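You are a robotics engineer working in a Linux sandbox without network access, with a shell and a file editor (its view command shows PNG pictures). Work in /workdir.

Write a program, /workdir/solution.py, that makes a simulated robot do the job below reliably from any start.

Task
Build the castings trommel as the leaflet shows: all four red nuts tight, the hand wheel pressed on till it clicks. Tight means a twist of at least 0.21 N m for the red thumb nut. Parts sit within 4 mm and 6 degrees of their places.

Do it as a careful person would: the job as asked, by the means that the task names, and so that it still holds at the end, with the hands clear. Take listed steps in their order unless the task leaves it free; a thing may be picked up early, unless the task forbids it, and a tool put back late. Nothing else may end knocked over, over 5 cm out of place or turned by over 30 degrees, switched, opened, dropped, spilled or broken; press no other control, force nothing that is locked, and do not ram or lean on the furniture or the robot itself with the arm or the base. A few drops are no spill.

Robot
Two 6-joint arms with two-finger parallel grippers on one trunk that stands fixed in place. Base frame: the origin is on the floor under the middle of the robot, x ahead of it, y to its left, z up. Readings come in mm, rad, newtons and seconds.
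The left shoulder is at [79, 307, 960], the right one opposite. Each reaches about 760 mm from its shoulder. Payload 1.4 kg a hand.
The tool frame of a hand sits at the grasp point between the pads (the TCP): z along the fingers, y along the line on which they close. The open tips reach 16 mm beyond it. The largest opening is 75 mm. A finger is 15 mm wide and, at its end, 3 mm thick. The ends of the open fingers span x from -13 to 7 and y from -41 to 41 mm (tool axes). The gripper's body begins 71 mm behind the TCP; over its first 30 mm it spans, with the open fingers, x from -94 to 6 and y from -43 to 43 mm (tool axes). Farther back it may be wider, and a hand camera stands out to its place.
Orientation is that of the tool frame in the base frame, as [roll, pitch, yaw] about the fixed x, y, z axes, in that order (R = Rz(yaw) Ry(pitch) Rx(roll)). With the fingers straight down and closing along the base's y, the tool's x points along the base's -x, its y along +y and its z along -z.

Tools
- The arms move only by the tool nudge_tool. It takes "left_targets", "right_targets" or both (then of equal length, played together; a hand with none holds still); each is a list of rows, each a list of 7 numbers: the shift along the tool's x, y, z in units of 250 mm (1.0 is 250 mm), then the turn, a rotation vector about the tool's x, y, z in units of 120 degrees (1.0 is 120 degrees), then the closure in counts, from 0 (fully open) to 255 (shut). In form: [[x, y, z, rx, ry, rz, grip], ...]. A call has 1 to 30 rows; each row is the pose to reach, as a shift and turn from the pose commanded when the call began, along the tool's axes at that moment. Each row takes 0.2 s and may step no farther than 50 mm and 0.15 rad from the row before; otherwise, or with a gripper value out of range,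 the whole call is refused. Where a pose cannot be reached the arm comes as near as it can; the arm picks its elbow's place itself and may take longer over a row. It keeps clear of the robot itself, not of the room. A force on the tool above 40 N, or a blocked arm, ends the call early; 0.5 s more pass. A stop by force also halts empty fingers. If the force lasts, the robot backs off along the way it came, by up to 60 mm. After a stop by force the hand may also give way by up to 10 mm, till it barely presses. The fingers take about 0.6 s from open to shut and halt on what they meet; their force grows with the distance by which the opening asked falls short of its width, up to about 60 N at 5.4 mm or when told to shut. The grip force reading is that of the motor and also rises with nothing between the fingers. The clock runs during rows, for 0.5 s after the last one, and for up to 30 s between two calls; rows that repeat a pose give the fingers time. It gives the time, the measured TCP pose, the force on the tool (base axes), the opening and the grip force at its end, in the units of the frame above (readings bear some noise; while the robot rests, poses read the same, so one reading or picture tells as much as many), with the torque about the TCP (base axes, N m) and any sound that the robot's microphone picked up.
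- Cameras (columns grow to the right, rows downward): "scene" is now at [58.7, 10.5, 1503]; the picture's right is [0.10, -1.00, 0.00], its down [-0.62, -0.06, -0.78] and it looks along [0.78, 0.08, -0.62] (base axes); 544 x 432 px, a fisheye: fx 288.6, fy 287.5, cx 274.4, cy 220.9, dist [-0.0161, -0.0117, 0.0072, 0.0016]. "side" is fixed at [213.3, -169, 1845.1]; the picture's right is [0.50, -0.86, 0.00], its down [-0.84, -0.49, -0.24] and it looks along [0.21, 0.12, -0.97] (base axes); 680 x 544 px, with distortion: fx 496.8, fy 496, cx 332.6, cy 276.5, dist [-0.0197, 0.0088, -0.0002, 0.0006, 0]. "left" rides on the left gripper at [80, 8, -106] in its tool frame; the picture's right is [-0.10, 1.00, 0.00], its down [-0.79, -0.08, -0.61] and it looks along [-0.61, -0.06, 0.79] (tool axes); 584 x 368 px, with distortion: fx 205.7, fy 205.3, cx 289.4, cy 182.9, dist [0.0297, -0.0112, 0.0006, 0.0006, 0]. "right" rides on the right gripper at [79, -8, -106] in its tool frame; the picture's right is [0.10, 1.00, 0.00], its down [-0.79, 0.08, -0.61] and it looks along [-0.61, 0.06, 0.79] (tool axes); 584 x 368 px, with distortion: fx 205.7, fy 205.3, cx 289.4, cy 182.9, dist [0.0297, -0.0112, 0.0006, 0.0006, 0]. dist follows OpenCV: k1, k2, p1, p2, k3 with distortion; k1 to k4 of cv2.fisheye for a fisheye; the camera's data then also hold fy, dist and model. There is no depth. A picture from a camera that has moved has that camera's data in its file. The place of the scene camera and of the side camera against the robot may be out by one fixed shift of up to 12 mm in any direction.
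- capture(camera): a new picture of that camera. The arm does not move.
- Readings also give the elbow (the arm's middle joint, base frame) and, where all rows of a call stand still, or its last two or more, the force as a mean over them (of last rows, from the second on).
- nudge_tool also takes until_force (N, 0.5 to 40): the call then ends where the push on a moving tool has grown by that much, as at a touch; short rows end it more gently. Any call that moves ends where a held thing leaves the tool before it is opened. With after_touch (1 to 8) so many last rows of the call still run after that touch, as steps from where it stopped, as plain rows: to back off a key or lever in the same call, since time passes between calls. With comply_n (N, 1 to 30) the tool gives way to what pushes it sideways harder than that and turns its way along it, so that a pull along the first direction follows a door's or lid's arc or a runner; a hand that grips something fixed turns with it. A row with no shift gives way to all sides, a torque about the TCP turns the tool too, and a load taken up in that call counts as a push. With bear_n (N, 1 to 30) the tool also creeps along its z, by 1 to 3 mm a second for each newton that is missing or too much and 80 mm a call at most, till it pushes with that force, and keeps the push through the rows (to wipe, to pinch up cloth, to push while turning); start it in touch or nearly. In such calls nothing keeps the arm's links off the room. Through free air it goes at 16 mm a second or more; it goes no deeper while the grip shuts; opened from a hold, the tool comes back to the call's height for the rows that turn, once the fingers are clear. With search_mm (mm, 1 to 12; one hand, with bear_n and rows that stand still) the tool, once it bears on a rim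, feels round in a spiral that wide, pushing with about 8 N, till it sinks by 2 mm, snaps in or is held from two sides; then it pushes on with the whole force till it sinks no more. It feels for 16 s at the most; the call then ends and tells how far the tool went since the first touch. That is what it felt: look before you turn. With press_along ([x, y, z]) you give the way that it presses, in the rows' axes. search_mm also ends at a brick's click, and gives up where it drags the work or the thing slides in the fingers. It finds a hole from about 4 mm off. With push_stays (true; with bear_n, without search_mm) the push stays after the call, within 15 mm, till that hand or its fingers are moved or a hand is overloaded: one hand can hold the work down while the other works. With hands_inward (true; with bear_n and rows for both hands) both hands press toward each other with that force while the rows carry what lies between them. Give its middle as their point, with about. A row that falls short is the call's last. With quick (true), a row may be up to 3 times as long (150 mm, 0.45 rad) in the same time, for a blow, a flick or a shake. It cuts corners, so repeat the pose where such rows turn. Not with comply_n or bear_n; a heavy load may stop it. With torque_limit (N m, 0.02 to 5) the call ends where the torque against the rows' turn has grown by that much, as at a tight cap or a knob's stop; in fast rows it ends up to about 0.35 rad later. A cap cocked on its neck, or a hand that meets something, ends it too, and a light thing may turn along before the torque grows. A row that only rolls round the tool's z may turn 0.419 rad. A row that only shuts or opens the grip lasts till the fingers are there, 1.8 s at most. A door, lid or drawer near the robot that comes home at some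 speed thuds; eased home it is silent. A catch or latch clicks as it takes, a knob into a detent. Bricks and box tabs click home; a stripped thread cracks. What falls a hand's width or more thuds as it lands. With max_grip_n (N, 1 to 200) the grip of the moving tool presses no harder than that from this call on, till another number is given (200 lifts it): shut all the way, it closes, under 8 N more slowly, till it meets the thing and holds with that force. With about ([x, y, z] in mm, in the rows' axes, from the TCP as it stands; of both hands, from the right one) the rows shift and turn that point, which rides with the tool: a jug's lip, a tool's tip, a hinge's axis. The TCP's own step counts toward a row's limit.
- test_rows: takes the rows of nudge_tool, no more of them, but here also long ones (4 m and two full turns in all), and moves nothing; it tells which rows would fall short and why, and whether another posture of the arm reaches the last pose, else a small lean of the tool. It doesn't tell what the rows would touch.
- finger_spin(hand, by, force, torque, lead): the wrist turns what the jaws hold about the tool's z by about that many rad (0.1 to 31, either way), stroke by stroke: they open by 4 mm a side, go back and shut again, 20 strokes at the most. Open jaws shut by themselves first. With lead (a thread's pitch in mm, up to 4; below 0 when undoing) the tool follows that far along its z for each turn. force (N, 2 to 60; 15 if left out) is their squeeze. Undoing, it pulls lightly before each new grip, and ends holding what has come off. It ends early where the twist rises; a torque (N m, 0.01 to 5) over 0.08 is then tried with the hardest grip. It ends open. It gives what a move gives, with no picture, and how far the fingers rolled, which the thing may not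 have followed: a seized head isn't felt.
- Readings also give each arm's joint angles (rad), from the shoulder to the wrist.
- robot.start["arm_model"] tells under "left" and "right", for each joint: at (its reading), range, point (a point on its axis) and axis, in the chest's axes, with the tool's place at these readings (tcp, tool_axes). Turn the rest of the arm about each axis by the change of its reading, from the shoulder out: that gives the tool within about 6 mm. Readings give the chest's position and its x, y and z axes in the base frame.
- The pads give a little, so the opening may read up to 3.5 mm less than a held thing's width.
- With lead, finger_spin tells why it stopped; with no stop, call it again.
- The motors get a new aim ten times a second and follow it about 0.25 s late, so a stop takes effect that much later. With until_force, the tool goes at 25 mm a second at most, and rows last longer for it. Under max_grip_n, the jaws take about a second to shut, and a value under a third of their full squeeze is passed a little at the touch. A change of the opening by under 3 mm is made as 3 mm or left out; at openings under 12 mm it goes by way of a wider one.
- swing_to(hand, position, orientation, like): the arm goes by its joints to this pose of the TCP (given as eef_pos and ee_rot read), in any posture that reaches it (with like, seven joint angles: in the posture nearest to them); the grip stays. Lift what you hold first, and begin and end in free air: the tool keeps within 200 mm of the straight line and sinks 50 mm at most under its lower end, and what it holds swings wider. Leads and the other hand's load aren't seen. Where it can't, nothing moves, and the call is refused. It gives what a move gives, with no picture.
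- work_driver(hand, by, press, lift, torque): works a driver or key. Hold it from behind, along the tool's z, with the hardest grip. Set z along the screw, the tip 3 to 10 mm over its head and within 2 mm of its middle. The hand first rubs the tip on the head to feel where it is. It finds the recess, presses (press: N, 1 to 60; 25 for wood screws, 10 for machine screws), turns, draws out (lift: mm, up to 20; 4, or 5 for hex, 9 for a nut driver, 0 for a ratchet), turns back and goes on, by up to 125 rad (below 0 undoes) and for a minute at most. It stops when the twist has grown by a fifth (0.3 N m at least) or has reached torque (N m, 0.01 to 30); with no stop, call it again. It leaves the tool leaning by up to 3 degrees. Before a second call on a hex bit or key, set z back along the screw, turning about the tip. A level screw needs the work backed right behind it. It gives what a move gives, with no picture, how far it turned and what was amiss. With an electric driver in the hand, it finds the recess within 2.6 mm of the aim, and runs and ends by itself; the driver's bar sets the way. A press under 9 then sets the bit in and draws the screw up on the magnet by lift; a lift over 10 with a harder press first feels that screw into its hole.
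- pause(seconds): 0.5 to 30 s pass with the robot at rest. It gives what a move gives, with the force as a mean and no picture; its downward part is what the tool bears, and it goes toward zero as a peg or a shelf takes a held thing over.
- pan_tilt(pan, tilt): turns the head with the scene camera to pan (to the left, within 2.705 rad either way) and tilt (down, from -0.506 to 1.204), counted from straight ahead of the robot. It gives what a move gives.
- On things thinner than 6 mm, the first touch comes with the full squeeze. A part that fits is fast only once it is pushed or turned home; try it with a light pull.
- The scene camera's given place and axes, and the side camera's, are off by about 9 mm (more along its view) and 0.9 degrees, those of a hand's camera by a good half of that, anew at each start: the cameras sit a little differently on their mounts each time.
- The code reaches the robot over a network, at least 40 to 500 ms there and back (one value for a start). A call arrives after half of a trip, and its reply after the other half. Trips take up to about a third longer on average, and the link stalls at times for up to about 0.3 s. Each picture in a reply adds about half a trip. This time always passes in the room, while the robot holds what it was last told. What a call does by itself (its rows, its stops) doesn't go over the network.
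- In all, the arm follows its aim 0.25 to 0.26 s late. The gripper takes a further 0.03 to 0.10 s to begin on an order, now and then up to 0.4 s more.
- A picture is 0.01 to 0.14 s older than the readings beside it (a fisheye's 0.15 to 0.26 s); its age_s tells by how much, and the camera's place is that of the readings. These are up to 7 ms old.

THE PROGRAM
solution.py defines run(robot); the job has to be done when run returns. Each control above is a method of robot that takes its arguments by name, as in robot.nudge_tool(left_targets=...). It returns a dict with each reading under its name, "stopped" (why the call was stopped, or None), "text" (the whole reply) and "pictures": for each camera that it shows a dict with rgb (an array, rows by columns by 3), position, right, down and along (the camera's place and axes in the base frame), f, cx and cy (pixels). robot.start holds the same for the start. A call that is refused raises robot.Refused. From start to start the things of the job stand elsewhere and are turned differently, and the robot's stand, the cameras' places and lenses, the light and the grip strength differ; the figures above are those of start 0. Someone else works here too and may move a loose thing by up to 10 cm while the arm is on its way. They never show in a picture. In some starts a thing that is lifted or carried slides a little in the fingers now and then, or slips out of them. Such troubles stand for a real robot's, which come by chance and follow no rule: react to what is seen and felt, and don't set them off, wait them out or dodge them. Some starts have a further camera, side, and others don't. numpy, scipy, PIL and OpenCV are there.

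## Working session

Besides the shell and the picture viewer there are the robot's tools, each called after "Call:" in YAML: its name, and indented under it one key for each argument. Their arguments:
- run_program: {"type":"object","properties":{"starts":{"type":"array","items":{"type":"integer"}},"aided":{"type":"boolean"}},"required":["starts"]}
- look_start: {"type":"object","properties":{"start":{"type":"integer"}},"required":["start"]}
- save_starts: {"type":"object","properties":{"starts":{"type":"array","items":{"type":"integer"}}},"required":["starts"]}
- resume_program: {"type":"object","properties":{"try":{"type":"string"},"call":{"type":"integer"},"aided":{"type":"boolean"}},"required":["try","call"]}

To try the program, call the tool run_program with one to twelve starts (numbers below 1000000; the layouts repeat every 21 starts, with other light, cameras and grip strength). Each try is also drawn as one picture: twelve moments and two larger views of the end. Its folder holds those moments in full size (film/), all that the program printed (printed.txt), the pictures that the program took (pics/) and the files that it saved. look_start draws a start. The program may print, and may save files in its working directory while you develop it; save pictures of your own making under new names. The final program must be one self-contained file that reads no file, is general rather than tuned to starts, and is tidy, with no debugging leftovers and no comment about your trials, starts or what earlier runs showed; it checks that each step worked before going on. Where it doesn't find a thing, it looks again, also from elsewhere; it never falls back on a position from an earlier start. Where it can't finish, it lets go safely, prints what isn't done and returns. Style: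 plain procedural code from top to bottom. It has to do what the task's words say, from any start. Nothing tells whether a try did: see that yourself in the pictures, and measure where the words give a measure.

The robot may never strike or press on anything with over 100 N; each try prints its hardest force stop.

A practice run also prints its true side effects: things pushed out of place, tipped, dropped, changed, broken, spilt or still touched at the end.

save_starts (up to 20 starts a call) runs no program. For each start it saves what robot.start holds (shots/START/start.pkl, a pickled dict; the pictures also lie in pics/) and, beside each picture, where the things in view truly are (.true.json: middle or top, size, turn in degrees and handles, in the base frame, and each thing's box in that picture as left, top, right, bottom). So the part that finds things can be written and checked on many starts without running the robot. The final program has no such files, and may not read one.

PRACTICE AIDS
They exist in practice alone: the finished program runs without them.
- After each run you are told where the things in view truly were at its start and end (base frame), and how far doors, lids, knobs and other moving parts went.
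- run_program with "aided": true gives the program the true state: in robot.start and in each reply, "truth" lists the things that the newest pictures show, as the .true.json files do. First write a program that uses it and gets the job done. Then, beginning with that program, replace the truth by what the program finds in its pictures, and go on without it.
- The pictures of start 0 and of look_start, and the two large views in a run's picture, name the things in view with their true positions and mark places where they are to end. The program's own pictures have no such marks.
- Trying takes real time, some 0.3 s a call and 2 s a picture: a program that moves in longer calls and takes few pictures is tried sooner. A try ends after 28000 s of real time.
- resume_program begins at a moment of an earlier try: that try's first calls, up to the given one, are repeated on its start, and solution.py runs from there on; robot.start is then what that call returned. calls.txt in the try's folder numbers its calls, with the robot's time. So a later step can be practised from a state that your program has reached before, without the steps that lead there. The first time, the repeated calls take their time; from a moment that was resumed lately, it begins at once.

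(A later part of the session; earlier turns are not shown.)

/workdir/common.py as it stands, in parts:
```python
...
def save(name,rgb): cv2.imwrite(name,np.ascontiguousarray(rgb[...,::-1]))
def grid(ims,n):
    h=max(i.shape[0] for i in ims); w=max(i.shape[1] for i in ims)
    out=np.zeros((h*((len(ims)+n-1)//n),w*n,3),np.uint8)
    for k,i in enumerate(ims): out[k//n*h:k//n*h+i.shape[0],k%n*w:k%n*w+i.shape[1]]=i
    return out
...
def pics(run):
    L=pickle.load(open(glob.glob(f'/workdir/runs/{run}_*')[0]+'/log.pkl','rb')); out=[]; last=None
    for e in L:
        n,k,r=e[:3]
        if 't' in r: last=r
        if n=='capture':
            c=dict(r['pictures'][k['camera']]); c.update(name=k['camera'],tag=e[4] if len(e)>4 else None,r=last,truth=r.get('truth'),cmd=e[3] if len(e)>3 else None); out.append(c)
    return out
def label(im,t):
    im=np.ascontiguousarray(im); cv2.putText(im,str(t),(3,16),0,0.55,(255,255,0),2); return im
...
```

```bash
cd /workdir && cat pm.py dims.json; cat src/arm0.py src/ex.py src/e2.py
```

```text
# parametric models for offline fitting
PAINTS=dict(table=(0,0,0),wood=(0.1,0.16,0.24),green=(-0.8,-0.45,0.22),steel=(-0.3,-0.1,0.05),grey=(-0.15,0.02,0.03),white=(0.1,0.02,0.03),yellow=(-0.2,0.16,0.85),
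  red=(-0.45,0.8,0.2),orange=(-0.3,0.6,0.5),black=(-1.3,0.02,0.03),blue=(-0.4,-0.5,-0.5),beech=(-0.15,0.32,0.45))
def rounded(a,b,r): return [(sx*(a-r+r*np.cos(t)),sy*(b-r+r*np.sin(t))) for sx,sy in ((1,1),(-1,1),(-1,-1),(1,-1)) for t in (np.arange(4)*PI/6)[::sx*sy]]
def fork(paint,T,w,t0,t1,z0,floor,top,slot,cw,ch):
    side=T@rz(PI/2)@rx(PI/2)
    return [(paint,box(t0,t1,-w,w,z0,floor,T))]+[(paint,prism([(s*slot,floor),(s*w,floor),(s*w,top),(s*(slot+cw),top),(s*slot,top-ch)],t0,t1,side)) for s in (1,-1)]
D={}; B={}
D['bed']=dict(h=10.,foot=1.0,rib=3.,stud=36.,sr=4.,sx=85.,rx=45.,ry=77.,rr=4.,kx=-129.,ko=14.,ki=10.,kh=32.,r1=67.5,r2=102.5,r3=150.,yr=58.,rw=1.5)
def f(h,foot,rib,stud,sr,sx,rx,ry,rr,kx,ko,ki,kh,r1,r2,r3,yr,rw):
    p=[('green',box(-152,152,-92,92,foot,h)),('green',box(kx-ko,kx+ko,-ko,ko,h,kh),box(kx-ki,kx+ki,-ki,ki,h,kh+.05))]
    p+=[('green',box(x-rw,x+rw,-yr-rw,yr+rw,h,h+rib)) for x in (-r2,-r1,0,r1,r2,r3)]
    for s in (1,-1):
        p+=[('steel',rod(sr,h,stud,at(s*sx))),('steel',rod(rr,h,140,at(s*rx,ry)))]+[('green',box(a,b,s*yr-rw,s*yr+rw,h,h+rib)) for a,b in ((-r1+rw,r1-rw),(r2+rw,r3-rw))]
    return make_shape(p,3)
B['bed']=f
D['stand']=dict(h=10.,hole=5.,y=42.,w=11.5,t0=11.3,t1=15.,floor=40.,slot=3.7,cw=3.,ch=4.)
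B['stand']=lambda h,hole,y,w,t0,t1,floor,slot,cw,ch: make_shape([('grey',box(-15,15,-58,58,0,h),rod(hole,-.05,h+.05))]+[q for a in (1,-1) for b in (1,-1) for q in fork('grey',at(0,a*y),w,b*t0,b*t1,h,floor,53,slot,cw,ch)],2)
D['roller']=dict(w=10.,t=1.6,r=15.,a=3.)
B['roller']=lambda w,t,r,a: make_shape([('yellow',rod(r,-w+t,w-t,ry(PI/2))),('steel',rod(a,-16,16,ry(PI/2)))]+[('yellow',rod(18,s*(w-t),s*w,ry(PI/2))) for s in (1,-1)],2)
D['nut']=dict(z=5.,c=8.,hole=4.5,r=15.,ch=1.5,k=0.12)
def hexa(r,k): return [(r*np.cos(a+b),r*np.sin(a+b)) for a in np.arange(6)*PI/3 for b in (-k,k)]
B['nut']=lambda z,c,hole,r,ch,k: make_shape([('red',prism(hexa(r,k),z,16-ch)),('red',prism(hexa(r,k),16-ch,16,top=hexa(r-ch*.9,k)),rod(hole,14,16.05)),('red',rod(c,0,z))],2)
D['post']=dict(hole=5.)
B['post']=lambda hole: make_shape([('white',rod(9,0,94),rod(hole,-.05,94.05))])
def pan(paint,a): return lambda t,r,fl: make_shape([(paint,prism(rounded(a,55,r),0,32),prism(rounded(a-t,55-t,r-t),fl,32.05))])
for n,a in (('orange',30),('black',30),('white',20.5)): D[n]=dict(t=2.,r=5.,fl=2.); B[n]=pan(n,a)
D['brush']=dict(y0=0.,hx=45.,hy=10.,hole=5.,b0=9.,b1=75.,z0=4.,z1=12.,e=-19.)
B['brush']=lambda y0,hx,hy,hole,b0,b1,z0,z1,e: make_shape([q for s in (1,-1) for q in (('beech',box(0,s*78,y0,20,0,16),rod(hole,-.05,16.05,at(s*hx,hy))),('black',box(s*b0,s*b1,e,y0,z0,z1)))])
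D['drum']=dict(t=12.,ri=44.,m0=87.,m1=95.,rm=56.,e0=170.,e1=182.,hub=11.,h1=192.,sh=5.)
B['drum']=lambda t,ri,m0,m1,rm,e0,e1,hub,h1,sh: make_shape([('blue',rod(r,a,b),rod(ri,a-.05,b+.05)) for r,a,b in ((56,0,t),(rm,m0,m1),(56,e0,e1))]+[('blue',rod(hub,e0,h1)),('steel',rod(sh,h1,204)),('grey',rod(47,t,e0),rod(46,t-.05,e0+.05))],4)
D['wheel']=dict(r=27.5,z0=13.,z1=25.,hub=11.,ch=2.)
B['wheel']=lambda r,z0,z1,hub,ch: make_shape([('black',rod(r,z0,z1-ch)),('black',prism(circle(r,28),z1-ch,z1,top=circle(r-ch*.9,28))),('black',rod(hub,0,z0))])
D['lboard']=dict(a=143.,b=170.,cx=79.,cy=64.,kx=-68.,ky=-80.,ko=14.,ki=10.,kh=29.,w=10.,t0=11.3,t1=15.,top=36.)
B['lboard']=lambda a,b,cx,cy,kx,ky,ko,ki,kh,w,t0,t1,top: make_shape([('wood',box(-a,a,-b,b,0,9)),('wood',box(-ko,ko,-ko,ko,9,kh,at(kx,ky)),box(-ki,ki,-ki,ki,9,kh+.05,at(kx,ky)))]+[q for i in (1,-1) for j in (1,-1) for s in (1,-1) for q in fork('wood',at(cx+31*i,cy+33*j),w,s*t0,s*t1,9,26,top,3.5,2.5,3)],4)
D['rboard']=dict(a=143.,b=170.)
B['rboard']=lambda a,b: make_shape([('wood',box(-a,a,-b,b,0,9))],4)
D['finger']=dict(x0=2.,x1=-16.,x2=-30.,x3=-56.,f0=5.5,f1=6.,f3=6.,i0=0.,i1=0.,i3=1.5,o0=2.,o1=6.,o2=14.5,o3=23.,z0=16.,z1=-10.,z3=-49.)
def f(x0,x1,x2,x3,f0,f1,f3,i0,i1,i3,o0,o1,o2,o3,z0,z1,z3,s=1):
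    cuts=[[(a,s*i,z),(b,s*i,z),(b,s*o,z),(a,s*o,z)] for a,b,i,o,z in ((x0,f0,i0,o0,z0),(x1,f1,i1,o1,z1),(x2,(f1+f3)/2,(i1+i3)/2,o2,(z1+z3)/2),(x3,f3,i3,o3,z3))]
    return make_shape([('black',loft(a,b)) for a,b in zip(cuts,cuts[1:])],1.5)
B['finger']=f
D['hopper']=dict(lx=-7.,l=9.,t=2.,fz0=90.,fz1=75.,sz=92.,tx=5.,bx=-30.)
def f(lx,l,t,fz0,fz1,sz,tx,bx):
    side=rx(PI/2); k=(fz1-fz0)/(30-bx)
    return make_shape([('grey',prism([(lx-l,0),(lx+l,0),(lx+l,fz0+k*(lx+l-bx)),(lx-l,fz0+k*(lx-l-bx))],-l,l,side)),('grey',prism([(bx,fz0),(30,fz1),(30,sz),(tx,130),(-30,130)],-28,28,side),prism([(bx+t,fz0+t+k*t),(30.05,fz1+t),(30.05,sz+.02),(tx+.03,130.05),(-30+t,130.05)],-28+t,28-t,side))])
B['hopper']=f
import os
if os.path.exists('/workdir/dims.json'):
    for k,v in json.load(open('/workdir/dims.json')).items():
        if k in D: D[k].update({a:b for a,b in v.items() if a in D[k]})
MOUNT={'left':pose(rotv([-.4966,-.5472,1.601]),[79.5,7.85,-105.9]),'right':pose(rotv([-.534,-.484,1.4153]),[79.5,-7.8,-106.9])}
def dshape(build,d,k,S0):
    for e in (0.01,-0.01,0.002,-0.002):
        S=build(**dict(d,**{k:d[k]+e}))
        if len(S['points'])==len(S0['points']) and np.abs(S['points']-S0['points']).max()<1: return (S['points']-S0['points'])/e
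    return 0*S0['points']
{"bed": {"h": 13.548661887888457, "foot": 4.139582066837204, "rib": 4.932929384022858, "stud": 42.09117174728951, "sr": 3.196870365817363, "sx": 85.17372107815643, "rx": 45.14819874589927, "ry": 76.28180263292728, "rr": 3.7349973317212113, "kx": -128.6717940431011, "ko": 14.283178930067164, "ki": 10.221375453601913, "kh": 37.90106765826466, "r1": 67.84943177004966, "r2": 102.46055804676108, "r3": 149.9352074263408, "yr": 58.41388205300966, "rw": 1.1980557757681796}, "stand": {"h": 11.978387514327455, "hole": 5.161385768997429, "y": 41.99796044302854, "w": 10.9619922320261, "t0": 10.576258982059217, "t1": 14.904596929296854, "floor": 41.431718152897886, "slot": 4.143052230068035, "cw": 2.405241420491949, "ch": 4.00623536993837}, "roller": {"w": 9.132717220650207, "t": 1.498591745526071, "r": 14.745944807383607, "a": 3.4273645565740702}, "nut": {"z": 6.258523455746135, "c": 9.161787567421761, "hole": 4.29535457676885, "r": 15.044546322885736, "ch": 1.3835243585803958, "k": 0.3991331176956965}, "post": {"hole": 4.5860053879219445}, "orange": {"t": 1.79953043722095, "r": 4.558494548101437, "fl": 2.0000419591289247}, "black": {"t": 1.7997100639993473, "r": 5.637526806891827, "fl": 1.9999580137608957}, "white": {"t": 1.799526899237857, "r": 5.225660557623345, "fl": 1.99997063761004}, "brush": {"y0": -1.820991201193972, "hx": 44.93866085988146, "hy": 8.989285162296547, "hole": 5.122024228603441, "b0": 10.554329684686689, "b1": 73.95678181467969, "z0": 0.3082284023130413, "z1": 11.333304440859106, "e": -19.314557760036664}, "drum": {"t": 10.85131716593422, "ri": 42.91779561290152, "m0": 84.92695318384732, "m1": 95.10686305044243, "rm": 55.94924345830838, "e0": 170.02471732241256, "e1": 180.0515339585848, "hub": 11.89322952449078, "h1": 192.05871333436176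, "sh": 5.867805166003461}, "wheel": {"r": 27.40141210789202, "z0": 14.542454883309075, "z1": 25.056217116217695, "hub": 12.053187621279935, "ch": 1.9999831897001288}, "lboard": {"a": 141.58617651539984, "b": 179.7251956431775, "cx": 82.46921239330865, "cy": 55.95277863037204, "kx": -67.91421931469696, "ky": -85.7393298717187, "ko": 13.907107421026994, "ki": 9.534727750202045, "kh": 28.682458116735322, "w": 10.999956803159433, "t0": 10.800066232354345, "t1": 14.799758436897823, "top": 35.95141176172986}, "rboard": {"a": 141.88358758728336, "b": 172.66961218196755}, "finger": {"x0": -4.458011105431227, "x1": -26.053365514917225, "x2": -35.26660673673982, "x3": -46.14479874415608, "f0": 7.3883026660215085, "f1": 7.924207130679637, "f3": 8.323022243828152, "i0": -0.5702076172947836, "i1": 0.1293575101413414, "i3": 1.1084372607276551, "o0": 2.3371392930277026, "o1": 6.01670190410442, "o2": 10.169582583374723, "o3": 15.61125655032673, "z0": 13.702961226619824, "z1": -10.36000632859917, "z3": -35.39020898162157}, "hopper": {"lx": -4.062907871757068, "l": 9.05832056178149, "t": 1.8010619375589307, "fz0": 85.9535295610814, "fz1": 70.52982770186252, "sz": 93.9336840369639, "tx": 8.033476366771232, "bx": -29.888049381369413}}import numpy as np, cv2, pickle, time, os, sys
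np.set_printoptions(precision=3,suppress=True,linewidth=170)
def rotv(v): return cv2.Rodrigues(np.asarray(v,float).reshape(3,1))[0]
def logr(R):
    from scipy.spatial.transform import Rotation
    return Rotation.from_matrix(R).as_rotvec()
def rx(a): return rotv([a,0,0])
def ry(a): return rotv([0,a,0])
def rz(a): return rotv([0,0,a])
def pose(R=np.eye(3),p=(0,0,0)):
    T=np.eye(4); T[:3,:3]=R; T[:3,3]=p; return T
def inv(T): return pose(T[:3,:3].T,-T[:3,:3].T@T[:3,3])
def rpy(R): return [float(np.arctan2(R[2,1],R[2,2])),float(-np.arcsin(np.clip(R[2,0],-1,1))),float(np.arctan2(R[1,0],R[0,0]))]
def read(r,h):
    a=r[h+'_ee_rot']; return pose(rz(a[2])@ry(a[1])@rx(a[0]),r[h+'_eef_pos'])
def unit(v): v=np.asarray(v,float); return v/np.linalg.norm(v)
DOWN=np.diag([-1.,1,-1])
BASE={'left':np.array([60,300,960.]),'right':np.array([60,-300,960.])}
LO=np.array([-2.58,-1.536,0.035,-1.536,-1.536,-2.059]); HI=np.array([2.58,2.059,3.054,1.536,1.536,2.059])

SIGN={'left':-1,'right':1}
def joints(r,h):
    j=r[h+'_joint angles']; s=SIGN[h]
    return np.array([s*j[0],j[1],j[3],j[4],s*(j[5]-np.pi/2),s*j[6]])
def fk(h,q):
    T=pose(rz(q[0]),BASE[h])@pose(ry(q[1]),(20,0,0))@pose(ry(q[2]),(0,0,264))@pose(ry(q[3]),(-60,0,245))
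    return T@pose(rx(q[4]),(0,0,74))@pose(rz(q[5]))@pose(p=(44.1,0,166.3))
def ik(h,T):
    R=T[:3,:3]; w=T[:3,3]-R@[44.1,0,166.3]-BASE[h]
    a=np.arctan2(w[1],w[0]); M=rz(-a)@R
    b=-np.arcsin(np.clip(M[1,2],-1,1)); phi=np.arctan2(M[0,2],M[2,2]); g=np.arctan2(M[1,0],M[1,1])
    if phi<-1: phi+=2*np.pi
    r=np.hypot(w[0],w[1])-20-74*np.sin(phi); z=w[2]-74*np.cos(phi)
    d=np.hypot(r,z); L=np.hypot(60,245)
    c=(d*d-264**2-L*L)/(2*264*L)
    if abs(c)>1: return None
    e=np.arccos(c); q1=np.arctan2(r,z)-np.arctan2(L*np.sin(e),264+L*c); q2=e+np.arctan2(60,245)
    q=np.array([a,q1,q2,phi-q1-q2,b,g])
    return q if (q>LO).all() and (q<HI).all() else None
def like(h,q):
    s=SIGN[h]; return [float(x) for x in (s*q[0],q[1],0,q[2],q[3],s*q[4]+np.pi/2,s*q[5])]
from scipy.optimize import minimize
CAM=pose(np.array([[0,1,0],[-.79,0,-.61],[-.61,0,.79]]).T,(80,0,-106))
HP=[[0,s*39,12,8] for s in(1,-1)]+[[-8,s*42,-15,16] for s in(1,-1)]+[[-22,s*45,-45,28] for s in(1,-1)]+[[x,s*32,-88,26] for x in (-75,-12) for s in(1,-1)]+[[85,0,-112,24],[50,0,-120,14],[15,0,-125,14],[-44,0,-130,36],[-44,0,-170,40]]
HP=np.array(HP,float)
LOG=[]; CMD={}; OBS=[]; S={}
def call(name,**k):
    r=getattr(S['robot'],name)(**k); LOG.append((name,k,r,{h:T.copy() for h,T in CMD.items()},S.get('tag')))
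    if r.get('stopped'): print(name,'stopped',r['stopped'])
    if 't' in r: S['r']=r
    return r
def obstacles(truth,extra=()):
    OBS.clear()
    for t in list(truth)+list(extra): OBS.append((np.array(t['centre']),rz(np.radians(t['yaw'])),np.array(t['size'])/2+(12 if t['tilt'] and 'drum' in t['name'] else 0)))
def clearance(T):
    W=HP[:,:3]@T[:3,:3].T+T[:3,3]
    d=W[:,2]-772
    for c,R,s in OBS:
        e=np.abs((W-c)@R)-s; d=np.minimum(d,np.linalg.norm(np.maximum(e,0),axis=1)+np.minimum(e.max(1),0))
    if 'leaf' in S: d=np.minimum(d,np.maximum(np.maximum((W-S['leaf'][0])@S['leaf'][1],np.abs(W[:,1]-S['leaf'][0][1])-220),W[:,2]-1045))
    for b in BASE.values(): d=np.minimum(d,np.hypot(W[:,0]-b[0],W[:,1]-b[1])-90)
    d=np.minimum(d,700-np.abs(W[:,1]))
    return d-HP[:,3]
def rows_to(h,Ts,grip):
    T0=CMD[h]; out=[]
    for T in Ts:
        D=inv(T0)@T; out.append([*(D[:3,3]/250).tolist(),*(logr(D[:3,:3])/np.radians(120)).tolist(),grip])
    return out
def play(h,Ts,grip=0,**k):
    for i in range(0,len(Ts),30):
        rows=rows_to(h,Ts[i:i+30],grip); CMD[h]=Ts[i:i+30][-1]; r=call('nudge_tool',**{h+'_targets':rows},**k)
        if r['stopped']: CMD[h]=read(r,h); break
        if 'out of reach' in r['text']:
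            print('short',S.get('tag'),[v for k,v in r.items() if 'reach' in k]); swing(h,read(r,h)); break
    return r
def jpath(h,qs):
    Ts=[]
    for a,b in zip(qs,qs[1:]):
        for n in range(1,80):
            P=[fk(h,a+(b-a)*i/n) for i in range(n+1)]
            if all(np.linalg.norm(A[:3,3]-B[:3,3])<48 and np.linalg.norm(logr(A[:3,:3].T@B[:3,:3]))<0.145 for A,B in zip(P,P[1:])): break
        Ts+=P[1:]
    return Ts
def goto(h,q,grip=0):
    q0=ik(h,CMD[h]); q=np.array(q); best=None
    for up in (0,0.15,0.3,0.5,0.7):
        d=np.array([0,-up,up*0.25,up*0.4,0,0])
        Ts=jpath(h,[q0,np.clip(q0+d,LO+.02,HI-.02),np.clip(q+d,LO+.02,HI-.02),q] if up else [q0,q])
        c=min(clearance(T).min() for T in Ts)
        if best is None or c>best[0]: best=(c,Ts)
        if c>=min(25,clearance(CMD[h]).min(),clearance(Ts[-1]).min())-1: break
    return play(h,best[1]+best[1][-1:],grip)
def swing(h,T):
    CMD[h]=T; return call('swing_to',hand=h,position=T[:3,3].tolist(),orientation=rpy(T[:3,:3]),like=like(h,ik(h,T)))
def plan_view(h,P,dirn,dist,margin=25,row=-0.4):
    P=np.array(P,float); dirn=unit(dirn); rng=np.random.default_rng(0)
    def cost(q):
        T=fk(h,q); C=T@CAM; d=(P-C[:3,3]); l=C[:3,:3].T@unit(d)
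        return 0.01*(np.linalg.norm(d)-dist)**2+1000*(1-unit(d)@dirn)+3000*(1-l@unit([0,row,1]))+(np.maximum(0,margin-clearance(T))**2).sum()*3+10*q[4]**2
    a=np.arctan2(P[1]-BASE[h][1],P[0]-60)
    return min((minimize(cost,np.array([a,0.3,1.5,1.0,0,g]),bounds=list(zip(LO+[0,1,.6,.1,.5,.1],HI-[0,.1,.5,.05,.5,.1]))) for g in (-1.5,0,1.5)),key=lambda r:r.fun)
def begin(robot):
    S['robot']=robot; S['r']=robot.start
    for h in SIGN: swing(h,fk(h,joints(robot.start,h)+[0,-0.05,0,-0.1,0,0]))
def run(robot):
  try:
    obstacles(robot.start['truth']); begin(robot)
    goto('right',[-0.3,-0.3,1.5,1.2,0,0])
    h='left'; Bs=pose(p=BASE[h]+[15.3,3.5,-3.9])@pose(ry(np.radians(-.8)))@pose(p=-BASE[h]); off=np.radians([-.2,0,.2,3.7,.1,-1.3])
    def cmd(T): return fk(h,ik(h,inv(Bs)@T)-off)
    def say(r):
        T=Bs@fk(h,joints(r,h)+off); b=[t for t in r['truth'] if 'bed' in t['name']]
        print(T[:3,3].round(1),np.degrees(logr(T[:3,:3]@R.T)).round(1),r['left_force'],r['left_ft_torque'],r['left_width'],[(t['centre'],t['yaw'],t['tilt']) for t in b],[v for k,v in r.items() if 'ound' in k or 'heard' in k])
    R=rz(np.radians(-1))@ry(np.pi)
    goto(h,ik(h,cmd(pose(R,(441,199,900)))),60)
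    say(play(h,[cmd(pose(R,(441,199,z))) for z in (860,820,800,790,780,776)],60)); call('capture',camera=h)
    say(play(h,[CMD[h]],255)); call('capture',camera=h)
    for z in (800,820,840,860): say(play(h,[cmd(pose(R,(441,199,z+d))) for d in (-10,0)],255))
    call('capture',camera=h)
    for x in (420,400,380,360): say(play(h,[cmd(pose(R,(x+d,199,860))) for d in (10,0)],255))
    call('capture',camera=h)
    say(play(h,[cmd(pose(R,(360,199,z))) for z in (840,820,800,785,775)],255))
    for x in (340,320): say(play(h,[cmd(pose(R,(x+d,199,775))) for d in (10,0)],255))
    say(play(h,[read(S['r'],h)],255));say(play(h,[CMD[h]],60)); T=CMD[h]
    say(play(h,[pose(p=(0,0,40*i))@T for i in range(1,4)],60))
  finally:
    pickle.dump(LOG,open('log.pkl','wb'))
```

View /workdir/start0/pics/000_scene.png

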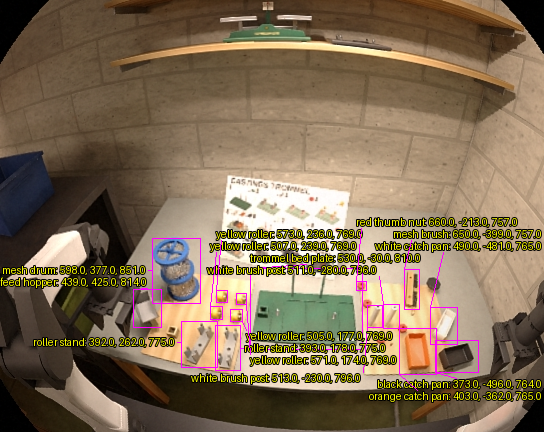

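View /workdir/start0/pics/000_side.png

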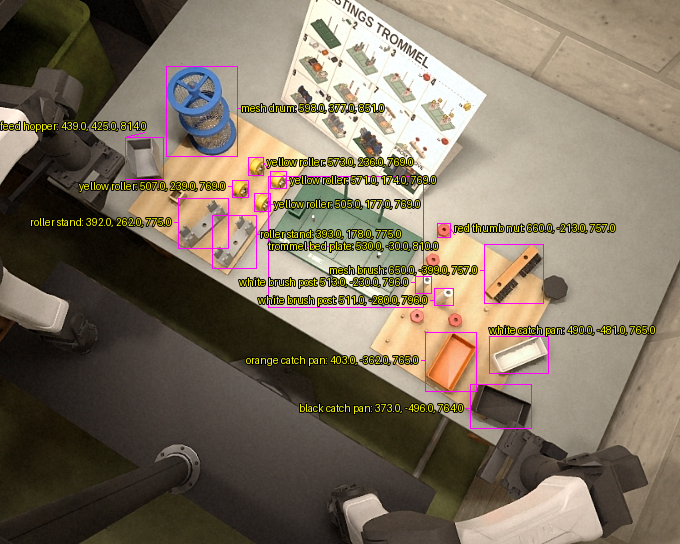

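```bash
cd /workdir && cat common.py dev.py tmp/fs.py tmp/ff.py tmp/armfit.py tmp/ba.py; cat shots/0/pics/*scene*.true.json | head -100; ls shots/0 shots/0/pics
```

```text
import numpy as np, cv2, json, pickle, glob
def camR(c): return np.array([c['right'],c['down'],c['along']],float)
def project(c,P):
    P=np.asarray(P,float).reshape(-1,3)
    q=(P-np.asarray(c['position']))@camR(c).T
    d=np.asarray(c['dist'],float)
    if c['model']=='fisheye':
        r=np.hypot(q[:,0],q[:,1]); th=np.arctan2(r,q[:,2])
        td=th*(1+d[0]*th**2+d[1]*th**4+d[2]*th**6+d[3]*th**8)
        s=td/np.maximum(r,1e-9); x=q[:,0]*s; y=q[:,1]*s
    else:
        z=np.maximum(q[:,2],1e-3)
        a=q[:,0]/z; b=q[:,1]/z; r2=np.minimum(a*a+b*b,4.0)
        k=1+d[0]*r2+d[1]*r2**2+d[4]*r2**3
        x=a*k+2*d[2]*a*b+d[3]*(r2+2*a*a); y=b*k+d[2]*(r2+2*b*b)+2*d[3]*a*b
    return np.stack([c['f']*x+c['cx'],c['fy']*y+c['cy']],1)
def topview(c,z=749,x0=800,x1=150,y0=750,y1=-650,s=0.5):
    xs=np.arange(x0,x1,-1/s); ys=np.arange(y0,y1,-1/s)
    X,Y=np.meshgrid(xs,ys,indexing='ij')
    uv=project(c,np.stack([X,Y,0*X+z],-1)).reshape(X.shape+(2,)).astype(np.float32)
    return cv2.remap(c['rgb'],uv[...,0],uv[...,1],cv2.INTER_CUBIC)
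def start(s): return pickle.load(open(f'/workdir/shots/{s}/start.pkl','rb'))
def truth(s):
    th={}
    for f in glob.glob(f'/workdir/shots/{s}/pics/*.true.json'):
        for t in json.load(open(f))['things']:
            th[(t['name'],tuple(t['centre']))]=t
    return [th[k] for k in sorted(th)]
def save(name,rgb): cv2.imwrite(name,np.ascontiguousarray(rgb[...,::-1]))
def grid(ims,n):
    h=max(i.shape[0] for i in ims); w=max(i.shape[1] for i in ims)
    out=np.zeros((h*((len(ims)+n-1)//n),w*n,3),np.uint8)
    for k,i in enumerate(ims): out[k//n*h:k//n*h+i.shape[0],k%n*w:k%n*w+i.shape[1]]=i
    return out
def rays(c,uv):
    uv=np.asarray(uv,float).reshape(-1,1,2); K=np.array([[c['f'],0,c['cx']],[0,c['fy'],c['cy']],[0,0,1.]]); d=np.asarray(c['dist'],float)
    n=(cv2.fisheye.undistortPoints(uv,K,d) if c['model']=='fisheye' else cv2.undistortPoints(uv,K,d)).reshape(-1,2)
    v=np.c_[n,np.ones(len(n))]@camR(c); return v/np.linalg.norm(v,axis=1)[:,None]
def onplane(c,uv,z):
    v=rays(c,uv); p=np.asarray(c['position']); return p+v*((z-p[2])/v[:,2])[:,None]
def tri(cs,uvs):
    A=np.zeros((3,3));b=np.zeros(3)
    for c,uv in zip(cs,uvs):
        v=rays(c,uv)[0]; M=np.eye(3)-np.outer(v,v); A+=M; b+=M@np.asarray(c['position'])
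    return np.linalg.solve(A,b)
np.set_printoptions(precision=2,suppress=True,linewidth=170)
def pics(run):
    L=pickle.load(open(glob.glob(f'/workdir/runs/{run}_*')[0]+'/log.pkl','rb')); out=[]; last=None
    for e in L:
        n,k,r=e[:3]
        if 't' in r: last=r
        if n=='capture':
            c=dict(r['pictures'][k['camera']]); c.update(name=k['camera'],tag=e[4] if len(e)>4 else None,r=last,truth=r.get('truth'),cmd=e[3] if len(e)>3 else None); out.append(c)
    return out
def label(im,t):
    im=np.ascontiguousarray(im); cv2.putText(im,str(t),(3,16),0,0.55,(255,255,0),2); return im
def plot(series,w=600,h=300,title='',line=True):
    im=np.full((h,w,3),255,np.uint8); cols=[(220,0,0),(0,0,220),(0,150,0),(200,120,0),(150,0,150),(0,150,150)]
    X=np.concatenate([np.asarray(s[0],float) for s in series]);Y=np.concatenate([np.asarray(s[1],float) for s in series])
    f=lambda x,y:(int(20+(x-X.min())/(np.ptp(X)+1e-9)*(w-30)),int(h-15-(y-Y.min())/(np.ptp(Y)+1e-9)*(h-35)))
    cv2.line(im,f(X.min(),0),f(X.max(),0),(180,180,180))
    for k,(x,y) in enumerate(series):
        p=[f(a,b) for a,b in zip(x,y)]
        for a in p: cv2.circle(im,a,2,cols[k%6],-1)
        if line:
            for a,b in zip(p,p[1:]): cv2.line(im,a,b,cols[k%6],1,cv2.LINE_AA)
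    cv2.putText(im,'%s y %.4g..%.4g x %.4g..%.4g'%(title,Y.min(),Y.max(),X.min(),X.max()),(5,14),0,0.45,(0,0,0),1,cv2.LINE_AA); return im
# offline helpers that need the solution's vision code; exec after the sources
import time
def overlay(view,group,scene,s=3,crop=None,pad=12,gamma=0.7,size=None):
    E=[outline(view,t,scene,3000) for t in group]; uv=np.concatenate([e['uv'] for e in E])
    H,W=view['rgb'].shape[:2]
    if crop is None: crop=(0,0,W,H) if not len(uv) else (max(0,int(uv[:,0].min())-pad),max(0,int(uv[:,1].min())-pad),min(W,int(uv[:,0].max())+pad),min(H,int(uv[:,1].max())+pad))
    x0,y0,x1,y1=crop
    if size: s=min(size[0]/(x1-x0),size[1]/(y1-y0))
    im=cv2.resize(view['rgb'][y0:y1,x0:x1],None,fx=s,fy=s,interpolation=cv2.INTER_CUBIC).clip(0,255); im=(255*(im/255)**gamma).astype(np.uint8)
    for e in E:
        for p,st in zip(e['uv'],e['step']):
            c=((p-[x0,y0]+0.5)*s-0.5)*16; cv2.circle(im,(int(c[0]),int(c[1])),12 if s>1.6 else 4,(0,255,255) if st.any() else (255,0,255),-1,cv2.LINE_AA,4)
    return np.ascontiguousarray(im[::-1,::-1] if view['name'] in('left','right') else im)
import sys; sys.path.insert(0,'/workdir')
from common import *
exec(open('src/a_geom.py').read()+open('src/c_see.py').read()+open('dev.py').read()+open('pm.py').read())
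MT=pickle.load(open('tmp/mount33.pkl','rb'))
P=[c for i,c in enumerate(pics('004')) if (i<19 or 27<=i<=30 or 35<=i<50)]+[c for c in pics('005') if c['tag'] in('drum','hopper','push')]
S={k:B[k](**D[k]) for k in B}
table=dict(name='table',shape=make_shape([('table',box(-2000,2000,-2000,2000,-20,0))],2000),T=at(0,0,740))
def th(n,x,y,z,a): return dict(name=n,shape=S[n],T=at(x,y,z)@rz(a*DEG))
W=[th('bed',439,70,740,-91),th('lboard',390,380,740,-90),th('rboard',392,-259,740,-89),th('stand',310,329,749,-90),th('post',409,-133,749,0),th('post',410,-183,749,0),th('black',254,-389,749,-21),th('orange',305,-270,749,-89),th('white',430,-392,749,-116),th('brush',554,-229,749,-89),th('nut',490,-282,749,-42)]+[th('roller',x,y,769,-90) for x in (421,487) for y in (270,332)]
W+=[th('hopper',343,488,749,-141),th('wheel',408,-292,749,0),dict(th('drum',0,0,0,0),T=at(532,546,849)@rx(-9*DEG)@at(z=-102))]
FM={s:make_shape([('black',loft([(x,s*y,19) for x,y in((-3,-2),(8,-2),(8,5),(-3,5))],[(x,s*y,-55) for x,y in((-64,-2),(8,-2),(8,28),(-64,28))]))],500) for s in (1,-1)}
BODY=make_shape([('black',box(-94,8,-66,66,-101,-55))],500)
V=[]
for c in P:
    v=make_view(c,c['name']); v['w']=c['r'][c['name']+'_width']; v['tag']=c['tag']; v['c']=c; V.append(v)
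def hand(v):
    T=v['T']@inv(MT[v['name']]); return [dict(shape=FM[s],T=T@at(0,s*v['w']/2),mask=1) for s in FM]+[dict(shape=BODY,T=T,mask=1)]
if __name__=='__main__':
  for i,v in enumerate(V):
    h=v['name']; R=v['given']@inv(MOUNT[h]); v['T']=R@MT[h]; c=R[:3,3]
    for C in (spread(7,7,7,2.5,2.5,2.5),spread(2,2,2,.5,.5,.5)):
        f=match(v,W[:-3],W+[table]+hand(v),c,C,most=150); v['T']=inv(twist(f['d'],c))@v['T']
    E=inv(R)@v['T']@inv(MT[h]); Ew=twist_of(v['T']@inv(MT[h])@inv(R),c); v['slopes']={}
    print(i,h[0],v['tag'],'%.2f %d'%(f['score'],f['count']),np.round(Ew[:3],1),np.round(Ew[3:]/DEG,1),'tool',np.round(E[:3,3],1),np.round(logr(E)/DEG,1))
  pickle.dump([v['T'] for v in V],open('tmp/vt.pkl','wb'))
import sys; sys.path.insert(0,'/workdir')
from common import *
exec(open('src/a_geom.py').read()+open('src/c_see.py').read()+open('dev.py').read()+open('pm.py').read())
G=[];BACK=[dict(shape=make_shape([('table',box(-5000,5000,-5000,5000,60,80))],5000),T=np.eye(4))]
for h in ('left','right'):
    G.append([h,[(make_view(c,h),c['r'][h+'_width']) for c in pics('005') if c['tag']=='finger' and c['name']==h],np.eye(4),1.])
    for s in range(0,40): G.append([h,[(make_view(start(s)['pictures'][h],h),75.)],np.eye(4),.3])
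d=D['finger']; keys=list(d); C=spread(3.2,3.2,3.2,.3,.3,.3); d0=dict(d)
for it in range(7):
    bs={s:(lambda s:lambda **k:B['finger'](s=s,**k))(s) for s in (1,-1)}
    S={s:bs[s](**d) for s in bs}; dS={s:np.array([dshape(bs[s],d,k,S[s]) for k in keys]) for s in bs}
    H=np.eye(len(keys))/9;g=np.array([d0[k]-d[k] for k in keys])/9; sc=[]
    for gi in G:
        h,vs,M,w=gi; c=MOUNT[h][:3,3]; n=6+len(keys); A=np.zeros((n,n)); b=np.zeros(n); dd=twist_of(M,c)
        for v,wd in vs:
            v['T']=MOUNT[h]; F=[dict(shape=S[s],T=at(0,s*wd/2),rim=-44) for s in (1,-1)]
            f=match(v,F,F+BACK,c,C) if it==0 else settle(v,F,F+BACK,c,C,dd,400); e=f['edge']; v['slopes']={}
            Jp=np.array([dS[(1,-1)[m]][:,i]@J[:3] for m,i,J in zip(e['member'],e['index'],e['J'])]); J=np.c_[e['J'],Jp]
            A+=w*J.T@(J*e['used'][:,None]); b+=w*J.T@(e['used']*(e['miss']+e['J']@f['d']))
        sc.append(f['score']); A[:6,:6]+=np.linalg.inv(C); gi[2]=twist(np.linalg.solve(A[:6,:6],b[:6]),c)
        if f['score']<0.4: continue
        K=A[6:,:6]@np.linalg.inv(A[:6,:6]); H+=A[6:,6:]-K@A[:6,6:]; g+=b[6:]-K@b[:6]
    for k,x in zip(keys,np.linalg.solve(H,g)): d[k]+=x
    dd=np.array([twist_of(gi[2],MOUNT[gi[0]][:3,3]) for gi in G])/[1,1,1,DEG,DEG,DEG]
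print({k:round(float(v),1) for k,v in d.items()},np.percentile(sc,[0,10,50,90]),dd.mean(0),dd.std(0),dd[0],dd[41],np.abs(dd).max(0))
json.dump(D,open('dims.json','w')); pickle.dump({G[i][0]:inv(G[i][2])@MOUNT[G[i][0]] for i in (0,41)},open('tmp/mount33.pkl','wb'))
ims=[]
for i,j in ((0,0),(41,1),(5,0),(50,0)):
    v,wd=G[i][1][j]; F=[dict(shape=S[s],T=G[i][2]@at(0,s*wd/2),rim=-44) for s in (1,-1)]; ims.append(overlay(v,F,F+BACK,size=(800,400)))
save('tmp/a.png',grid(ims,2))
import sys; sys.path.insert(0,'/workdir')
from common import *
exec(open('src/a_geom.py').read())
SIGN={'left':-1,'right':1}
def joints(r,h):
    j=r[h+'_joint angles']; s=SIGN[h]
    return np.array([s*j[0],j[1],j[3],j[4],s*(j[5]-np.pi/2),s*j[6]])
def chain(h,q):
    Ts=[at(60,-300*SIGN[h],960)@rz(q[0])]
    for M in (at(20)@ry(q[1]),at(z=264)@ry(q[2]),at(-60,0,245)@ry(q[3]),at(z=74)@rx(q[4]),rz(q[5]),at(44.1,0,166.3)): Ts.append(Ts[-1]@M)
    return Ts
def jac(h,q):
    Ts=chain(h,q); p=Ts[-1][:3,3]; A=[T[:3,k] for T,k in zip(Ts,(2,1,1,1,0,2))]
    J=np.array([np.r_[np.cross(a,p-T[:3,3]),a] for a,T in zip(A,Ts)]).T
    ms=[(1,(0,0,132),1.47),(2,(-55,0,122),.98),(3,(0,0,60),.47),(4,(0,0,0),.4),(5,(0,0,80),.7)]
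    tau=np.array([sum(A[j]@np.cross(apply(Ts[i],c)-Ts[j][:3,3],[0,0,-9.81*m])/1000 for i,c,m in ms if i>=j) for j in range(6)])
    return Ts,J,tau
if __name__=='__main__':
 Dt=pickle.load(open('tmp/cal33.pkl','rb'))
 for h in SIGN:
  for feats in ('q','q b','q b t','q b t g','q b t g B T','q b t g B T l','q b t g B T l s','q b t g B T l s k','q b t g B T l k'):
    A=[];y=[];Wt=[];ids=[]
    for i,d in enumerate(Dt):
        if d['h']!=h or i in (15,31,39,18,41,42,45): continue
        q=joints(d['r'],h); Ts,J,tau=jac(h,q); R=Ts[-1]; p=R[:3,3]; RR=np.kron(np.eye(2),R[:3,:3])
        fr=J.T@np.r_[np.array(d['r'][h+'_force'])/1000,d['r'][h+'_ft_torque']]
        F=dict(q=J*DEG,b=np.eye(6)[:,:3],t=RR[:,:3],B=recentre(Ts[0][:3,3],p)[:,3:5]*DEG,T=RR[:,3:5]*DEG,g=(J*tau*DEG)[:,1:5],s=J*(q-[0,.5,1.5,.7,0,0])*DEG,k=J*fr*DEG,
          l=np.r_[np.array([Ts[0][:3,0],Ts[0][:3,1],Ts[1][:3,2],Ts[2][:3,2],Ts[3][:3,2]]).T,np.zeros((3,5))])
        A.append(np.concatenate([F[k] for k in feats.split()],1)); y.append(twist_of(d['T']@inv(d['R']),p)); M=recentre(d['c'],p)
        Wt.append(np.linalg.inv(M@np.linalg.inv(d['H'])@M.T*3+spread(.4,.4,.4,.1,.1,.1))); ids.append(i)
    H=sum(a.T@w@a for a,w in zip(A,Wt)); x=np.linalg.solve(H+np.eye(len(H))*1e-3,sum(a.T@w@b for a,w,b in zip(A,Wt,y)))
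    res=np.array([b-a@x for a,b in zip(A,y)])/[1,1,1,DEG,DEG,DEG]
    print(h,feats,'rms',np.sqrt((res**2).mean(0)).round(2),'\n     ',x.round(1))
__name__='x'
exec(open('/workdir/tmp/fs.py').read())
for v,T in zip(V,pickle.load(open('tmp/vt.pkl','rb'))): v['T']=T; v['T0']=T
for t in W:
    t['T0']=t['T']; n=t['name']
    t['C']=spread(8,8,.02,.02,.02,1) if 'board' in n or n=='wheel' else spread(2,2,1,4,4,.1) if n=='drum' else spread(.35,.35,.3 if n=='roller' else .05,.05,.05,.3)
if os.path.exists('tmp/ba.pkl'):
    a,b=pickle.load(open('tmp/ba.pkl','rb'))
    for v,T in zip(V,a): v['T']=T
    for t,T in zip(W,b): t['T']=T
else:
  for n,i in (('wheel',26),('drum',43),('lboard',4),('rboard',29)):
    t=[t for t in W if t['name']==n][0]; c=apply(t['T'],t['shape']['centre']); f=match(V[i],[t],W+[table]+hand(V[i]),c,t['C']); t['T']=twist(f['d'],c)@t['T']; print(n,f['d'],f['score'])
for i in eval(sys.argv[3]):
    v=V[i]; c=(v['T']@inv(MT[v['name']]))[:3,3]
    for C in (spread(8,8,8,2,2,2),spread(3,3,3,1,1,1)):
        f=match(v,W,W+[table]+hand(v),c,C,count=5); v['T']=v['T0']=inv(twist(f['d'],c))@v['T']
keys=[(n,k) for n in D if n!='finger' for k in D[n]]; nv=6*len(V); nw=6*len(W); N=nv+nw+len(keys); D0={n:dict(D[n]) for n in D}
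for width in eval(sys.argv[1]):
    S={k:B[k](**D[k]) for k in B}; dS={n:np.array([dshape(B[n],D[n],k,S[n]) for k in D[n]]) for n in D if n!='finger'}
    for t in W: t['shape']=S[t['name']]
    H=np.zeros((N,N)); g=np.zeros(N); sc={}
    for i,v in enumerate(V):
        cv_=v['T'][:3,3]; scene=W+[table]+hand(v)
        for j,t in enumerate(W):
            e=outline(v,t,scene,350)
            if len(e['uv'])<5: continue
            ct=apply(t['T'],t['shape']['centre']); n=t['name']
            Jt=(shifts(v,e['points'],ct)*e['normal'][...,None]).sum(1); Jv=-Jt@recentre(cv_,ct)
            Jp=np.einsum('kni,ni->nk',dS[n][:,e['index']],Jt[:,:3]@t['T'][:3,:3])
            pl,wo=edge_offsets(v,e,int(3*width)+1); w=wo*np.exp(-.5*(pl/width)**2); tot=w.sum(1); miss=(w*pl).sum(1)/(tot+1e-9); wt=e['weight']*tot/(tot+.25)/width**2*.3
            idx=np.r_[6*i:6*i+6,nv+6*j:nv+6*j+6,[nv+nw+keys.index((n,k)) for k in D[n]]]; J=np.c_[Jv,Jt,Jp]
            H[np.ix_(idx,idx)]+=J.T@(J*wt[:,None]); g[idx]+=J.T@(wt*miss); sc.setdefault(n,[]).append((w.max(1)@e['weight'],e['weight'].sum()))
        I=np.linalg.inv(spread(15,15,15,4,4,4)); H[6*i:6*i+6,6*i:6*i+6]+=I; g[6*i:6*i+6]+=I@twist_of(v['T0']@inv(v['T']),cv_)
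    for j,t in enumerate(W):
        s=slice(nv+6*j,nv+6*j+6); I=np.linalg.inv(t['C'])*5; H[s,s]+=I; g[s]+=I@twist_of(t['T0']@inv(t['T']),apply(t['T'],t['shape']['centre']))
    for m,(n,k) in enumerate(keys): H[nv+nw+m,nv+nw+m]+=1e6 if k in('rw','fl','ch') or (k=='t' and n!='drum') or (n=='lboard' and k in('t0','t1','w')) else 1; g[nv+nw+m]+=.3*(D0[n][k]-D[n][k])
    x=np.linalg.solve(H,g)*1.3
    for i,v in enumerate(V): v['T']=twist(x[6*i:6*i+6],v['T'][:3,3])@v['T']
    for j,t in enumerate(W): t['T']=twist(x[nv+6*j:nv+6*j+6],apply(t['T'],t['shape']['centre']))@t['T']
    for m,(n,k) in enumerate(keys): D[n][k]+=x[nv+nw+m]
for n in sc: print(n,'%.2f'%(np.sum(sc[n],0)[0]/np.sum(sc[n],0)[1]),' '.join('%s=%.1f'%kv for kv in D[n].items()))
for t in W[:3]: print(t['name'],t['T'][:3,3],yaw_of(t['T'])/DEG)
json.dump(D,open('dims.json','w')); pickle.dump(([v['T'] for v in V],[t['T'] for t in W]),open('tmp/ba.pkl','wb'))
ims=[]
for n,i in eval(sys.argv[2]): ims.append(label(overlay(V[i],[t for t in W if t['name']==n],W+[table]+hand(V[i]),size=(470,330)),n))
save('tmp/a.png',grid(ims,4))

pickle.dump([dict(h=v['name'],T=v['T']@inv(MT[v['name']]),R=v['given']@inv(MOUNT[v['name']]),r={k:x for k,x in v['c']['r'].items() if k!='pictures'},cmd=v['c']['cmd'],H=H[6*i:6*i+6,6*i:6*i+6],c=v['T'][:3,3],tag=v['tag']) for i,v in enumerate(V)],open('tmp/cal33.pkl','wb'))
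{"time_s": 0.0, "things": [{"name": "trommel bed plate", "centre": [530.0, -30.0, 810.0], "size": [304.0, 184.0, 140.0], "yaw": -90.0, "tilt": 0, "foot_top_z": [740.0, 880.0], "box": [250, 268, 362, 349]}, {"name": "roller stand", "centre": [393.0, 178.0, 775.0], "size": [30.0, 116.0, 53.0], "yaw": -92.0, "tilt": 0, "foot_top_z": [749.0, 802.0], "box": [215, 325, 240, 370]}, {"name": "white brush post", "centre": [513.0, -230.0, 796.0], "size": [18.0, 18.0, 94.0], "yaw": -92.0, "tilt": 0, "foot_top_z": [749.0, 843.0], "box": [367, 305, 382, 327]}, {"name": "roller stand", "centre": [392.0, 262.0, 775.0], "size": [30.0, 116.0, 53.0], "yaw": -104.0, "tilt": 0, "foot_top_z": [749.0, 802.0], "box": [181, 321, 217, 367]}, {"name": "white brush post", "centre": [511.0, -280.0, 796.0], "size": [18.0, 18.0, 94.0], "yaw": -92.0, "tilt": 0, "foot_top_z": [749.0, 843.0], "box": [383, 304, 399, 328]}, {"name": "yellow roller", "centre": [505.0, 177.0, 769.0], "size": [32.0, 36.0, 36.0], "yaw": -92.0, "tilt": 15, "foot_top_z": [747.0, 791.0], "box": [230, 309, 242, 321]}, {"name": "yellow roller", "centre": [507.0, 239.0, 769.0], "size": [32.0, 36.0, 36.0], "yaw": -92.0, "tilt": 15, "foot_top_z": [747.0, 791.0], "box": [210, 306, 222, 319]}, {"name": "yellow roller", "centre": [571.0, 174.0, 769.0], "size": [32.0, 36.0, 36.0], "yaw": -92.0, "tilt": 15, "foot_top_z": [747.0, 791.0], "box": [236, 293, 246, 304]}, {"name": "yellow roller", "centre": [573.0, 236.0, 769.0], "size": [32.0, 36.0, 36.0], "yaw": -92.0, "tilt": 15, "foot_top_z": [747.0, 791.0], "box": [216, 290, 227, 302]}, {"name": "black catch pan", "centre": [373.0, -496.0, 764.0], "size": [60.0, 110.0, 32.0], "yaw": -172.0, "tilt": 8, "foot_top_z": [740.0, 787.0], "box": [435, 340, 478, 372]}, {"name": "orange catch pan",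 "centre": [403.0, -362.0, 765.0], "size": [60.0, 110.0, 32.0], "yaw": -92.0, "tilt": 0, "foot_top_z": [749.0, 781.0], "box": [399, 328, 436, 374]}, {"name": "white catch pan", "centre": [490.0, -481.0, 765.0], "size": [41.0, 110.0, 32.0], "yaw": 52.0, "tilt": 0, "foot_top_z": [749.0, 781.0], "box": [430, 307, 457, 344]}, {"name": "mesh brush", "centre": [650.0, -399.0, 757.0], "size": [156.0, 40.0, 16.0], "yaw": -15.0, "tilt": 0, "foot_top_z": [749.0, 765.0], "box": [404, 269, 419, 309]}, {"name": "mesh drum", "centre": [598.0, 377.0, 851.0], "size": [112.0, 112.0, 204.0], "yaw": 178.0, "tilt": 0, "foot_top_z": [749.0, 953.0], "box": [152, 238, 200, 303]}, {"name": "feed hopper", "centre": [439.0, 425.0, 814.0], "size": [60.0, 56.0, 130.0], "yaw": -144.0, "tilt": 0, "foot_top_z": [749.0, 879.0], "box": [133, 289, 161, 327]}, {"name": "red thumb nut", "centre": [660.0, -213.0, 757.0], "size": [30.0, 30.0, 16.0], "yaw": -105.0, "tilt": 0, "foot_top_z": [749.0, 765.0], "box": [356, 281, 366, 290]}]}shots/0:
pics
start.pkl

shots/0/pics:
000_left.json
000_left.png
000_left.true.json
000_right.json
000_right.png
000_right.true.json
000_scene.json
000_scene.png
000_scene.true.json
000_side.json
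000_side.png
000_side.true.json
```

```bash
cd /workdir && export OMP_NUM_THREADS=1 && cat > tmp/t.py <<'E'
import sys; sys.path.insert(0,'/workdir')
from common import *
P=pics('004'); print([(i,c['name'],c['tag']) for i,c in enumerate(P)])
Q=pics('005'); print([(i,c['name'],c['tag']) for i,c in enumerate(Q)])
R=pics('006')
ims=[label(c['rgb'].copy(),i) for i,c in [(2,P[2]),(8,P[8]),(16,P[16]),(26,P[26]),(29,P[29]),(37,P[37])]]+[R[1]['rgb'],Q[2]['rgb'],Q[8]['rgb']]
save('tmp/a.png',grid(ims,3))
E
python3 tmp/t.py
```

```text
[(0, 'left', 'bed'), (1, 'left', 'bed'), (2, 'left', 'bed'), (3, 'left', 'bed'), (4, 'left', 'sock'), (5, 'left', 'sock'), (6, 'left', 'sock'), (7, 'left', 'stand'), (8, 'left', 'stand'), (9, 'left', 'stand'), (10, 'left', 'stand'), (11, 'left', 'roller'), (12, 'left', 'roller'), (13, 'left', 'roller'), (14, 'left', 'roller'), (15, 'left', 'hopper'), (16, 'left', 'hopper'), (17, 'left', 'hopper'), (18, 'left', 'hopper'), (19, 'left', 'drum'), (20, 'left', 'drum'), (21, 'left', 'drum'), (22, 'left', 'drum'), (23, 'left', 'leaf'), (24, 'left', 'leaf'), (25, 'left', 'leaf'), (26, 'left', 'park'), (27, 'right', 'bed'), (28, 'right', 'bed'), (29, 'right', 'bed'), (30, 'right', 'bed'), (31, 'right', 'leaf'), (32, 'right', 'leaf'), (33, 'right', 'leaf'), (34, 'right', 'leaf'), (35, 'right', 'brush'), (36, 'right', 'brush'), (37, 'right', 'brush'), (38, 'right', 'wheel'), (39, 'right', 'wheel'), (40, 'right', 'wheel'), (41, 'right', 'post'), (42, 'right', 'post'), (43, 'right', 'nut'), (44, 'right', 'nut'), (45, 'right', 'pans'), (46, 'right', 'pans'), (47, 'right', 'pans'), (48, 'right', 'white'), (49, 'right', 'white'), (50, 'right', 'hand'), (51, 'left', 'hand'), (52, 'right', 'hand'), (53, 'left', 'hand'), (54, 'right', 'hand'), (55, 'left', 'hand'),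 (56, 'right', 'hand'), (57, 'left', 'hand')]
[(0, 'left', 'drum'), (1, 'left', 'drum'), (2, 'left', 'drum'), (3, 'left', 'drum'), (4, 'left', 'drum'), (5, 'left', 'drum'), (6, 'left', 'drum'), (7, 'left', 'hopper'), (8, 'left', 'hopper'), (9, 'left', 'finger'), (10, 'right', 'finger'), (11, 'left', 'finger'), (12, 'right', 'finger'), (13, 'left', 'finger'), (14, 'right', 'finger'), (15, 'left', 'finger'), (16, 'right', 'finger'), (17, 'left', 'finger'), (18, 'right', 'finger'), (19, 'right', 'hand'), (20, 'right', 'hand'), (21, 'right', 'hand'), (22, 'right', 'hand'), (23, 'left', 'push'), (24, 'left', 'push'), (25, 'left', 'push')]
```

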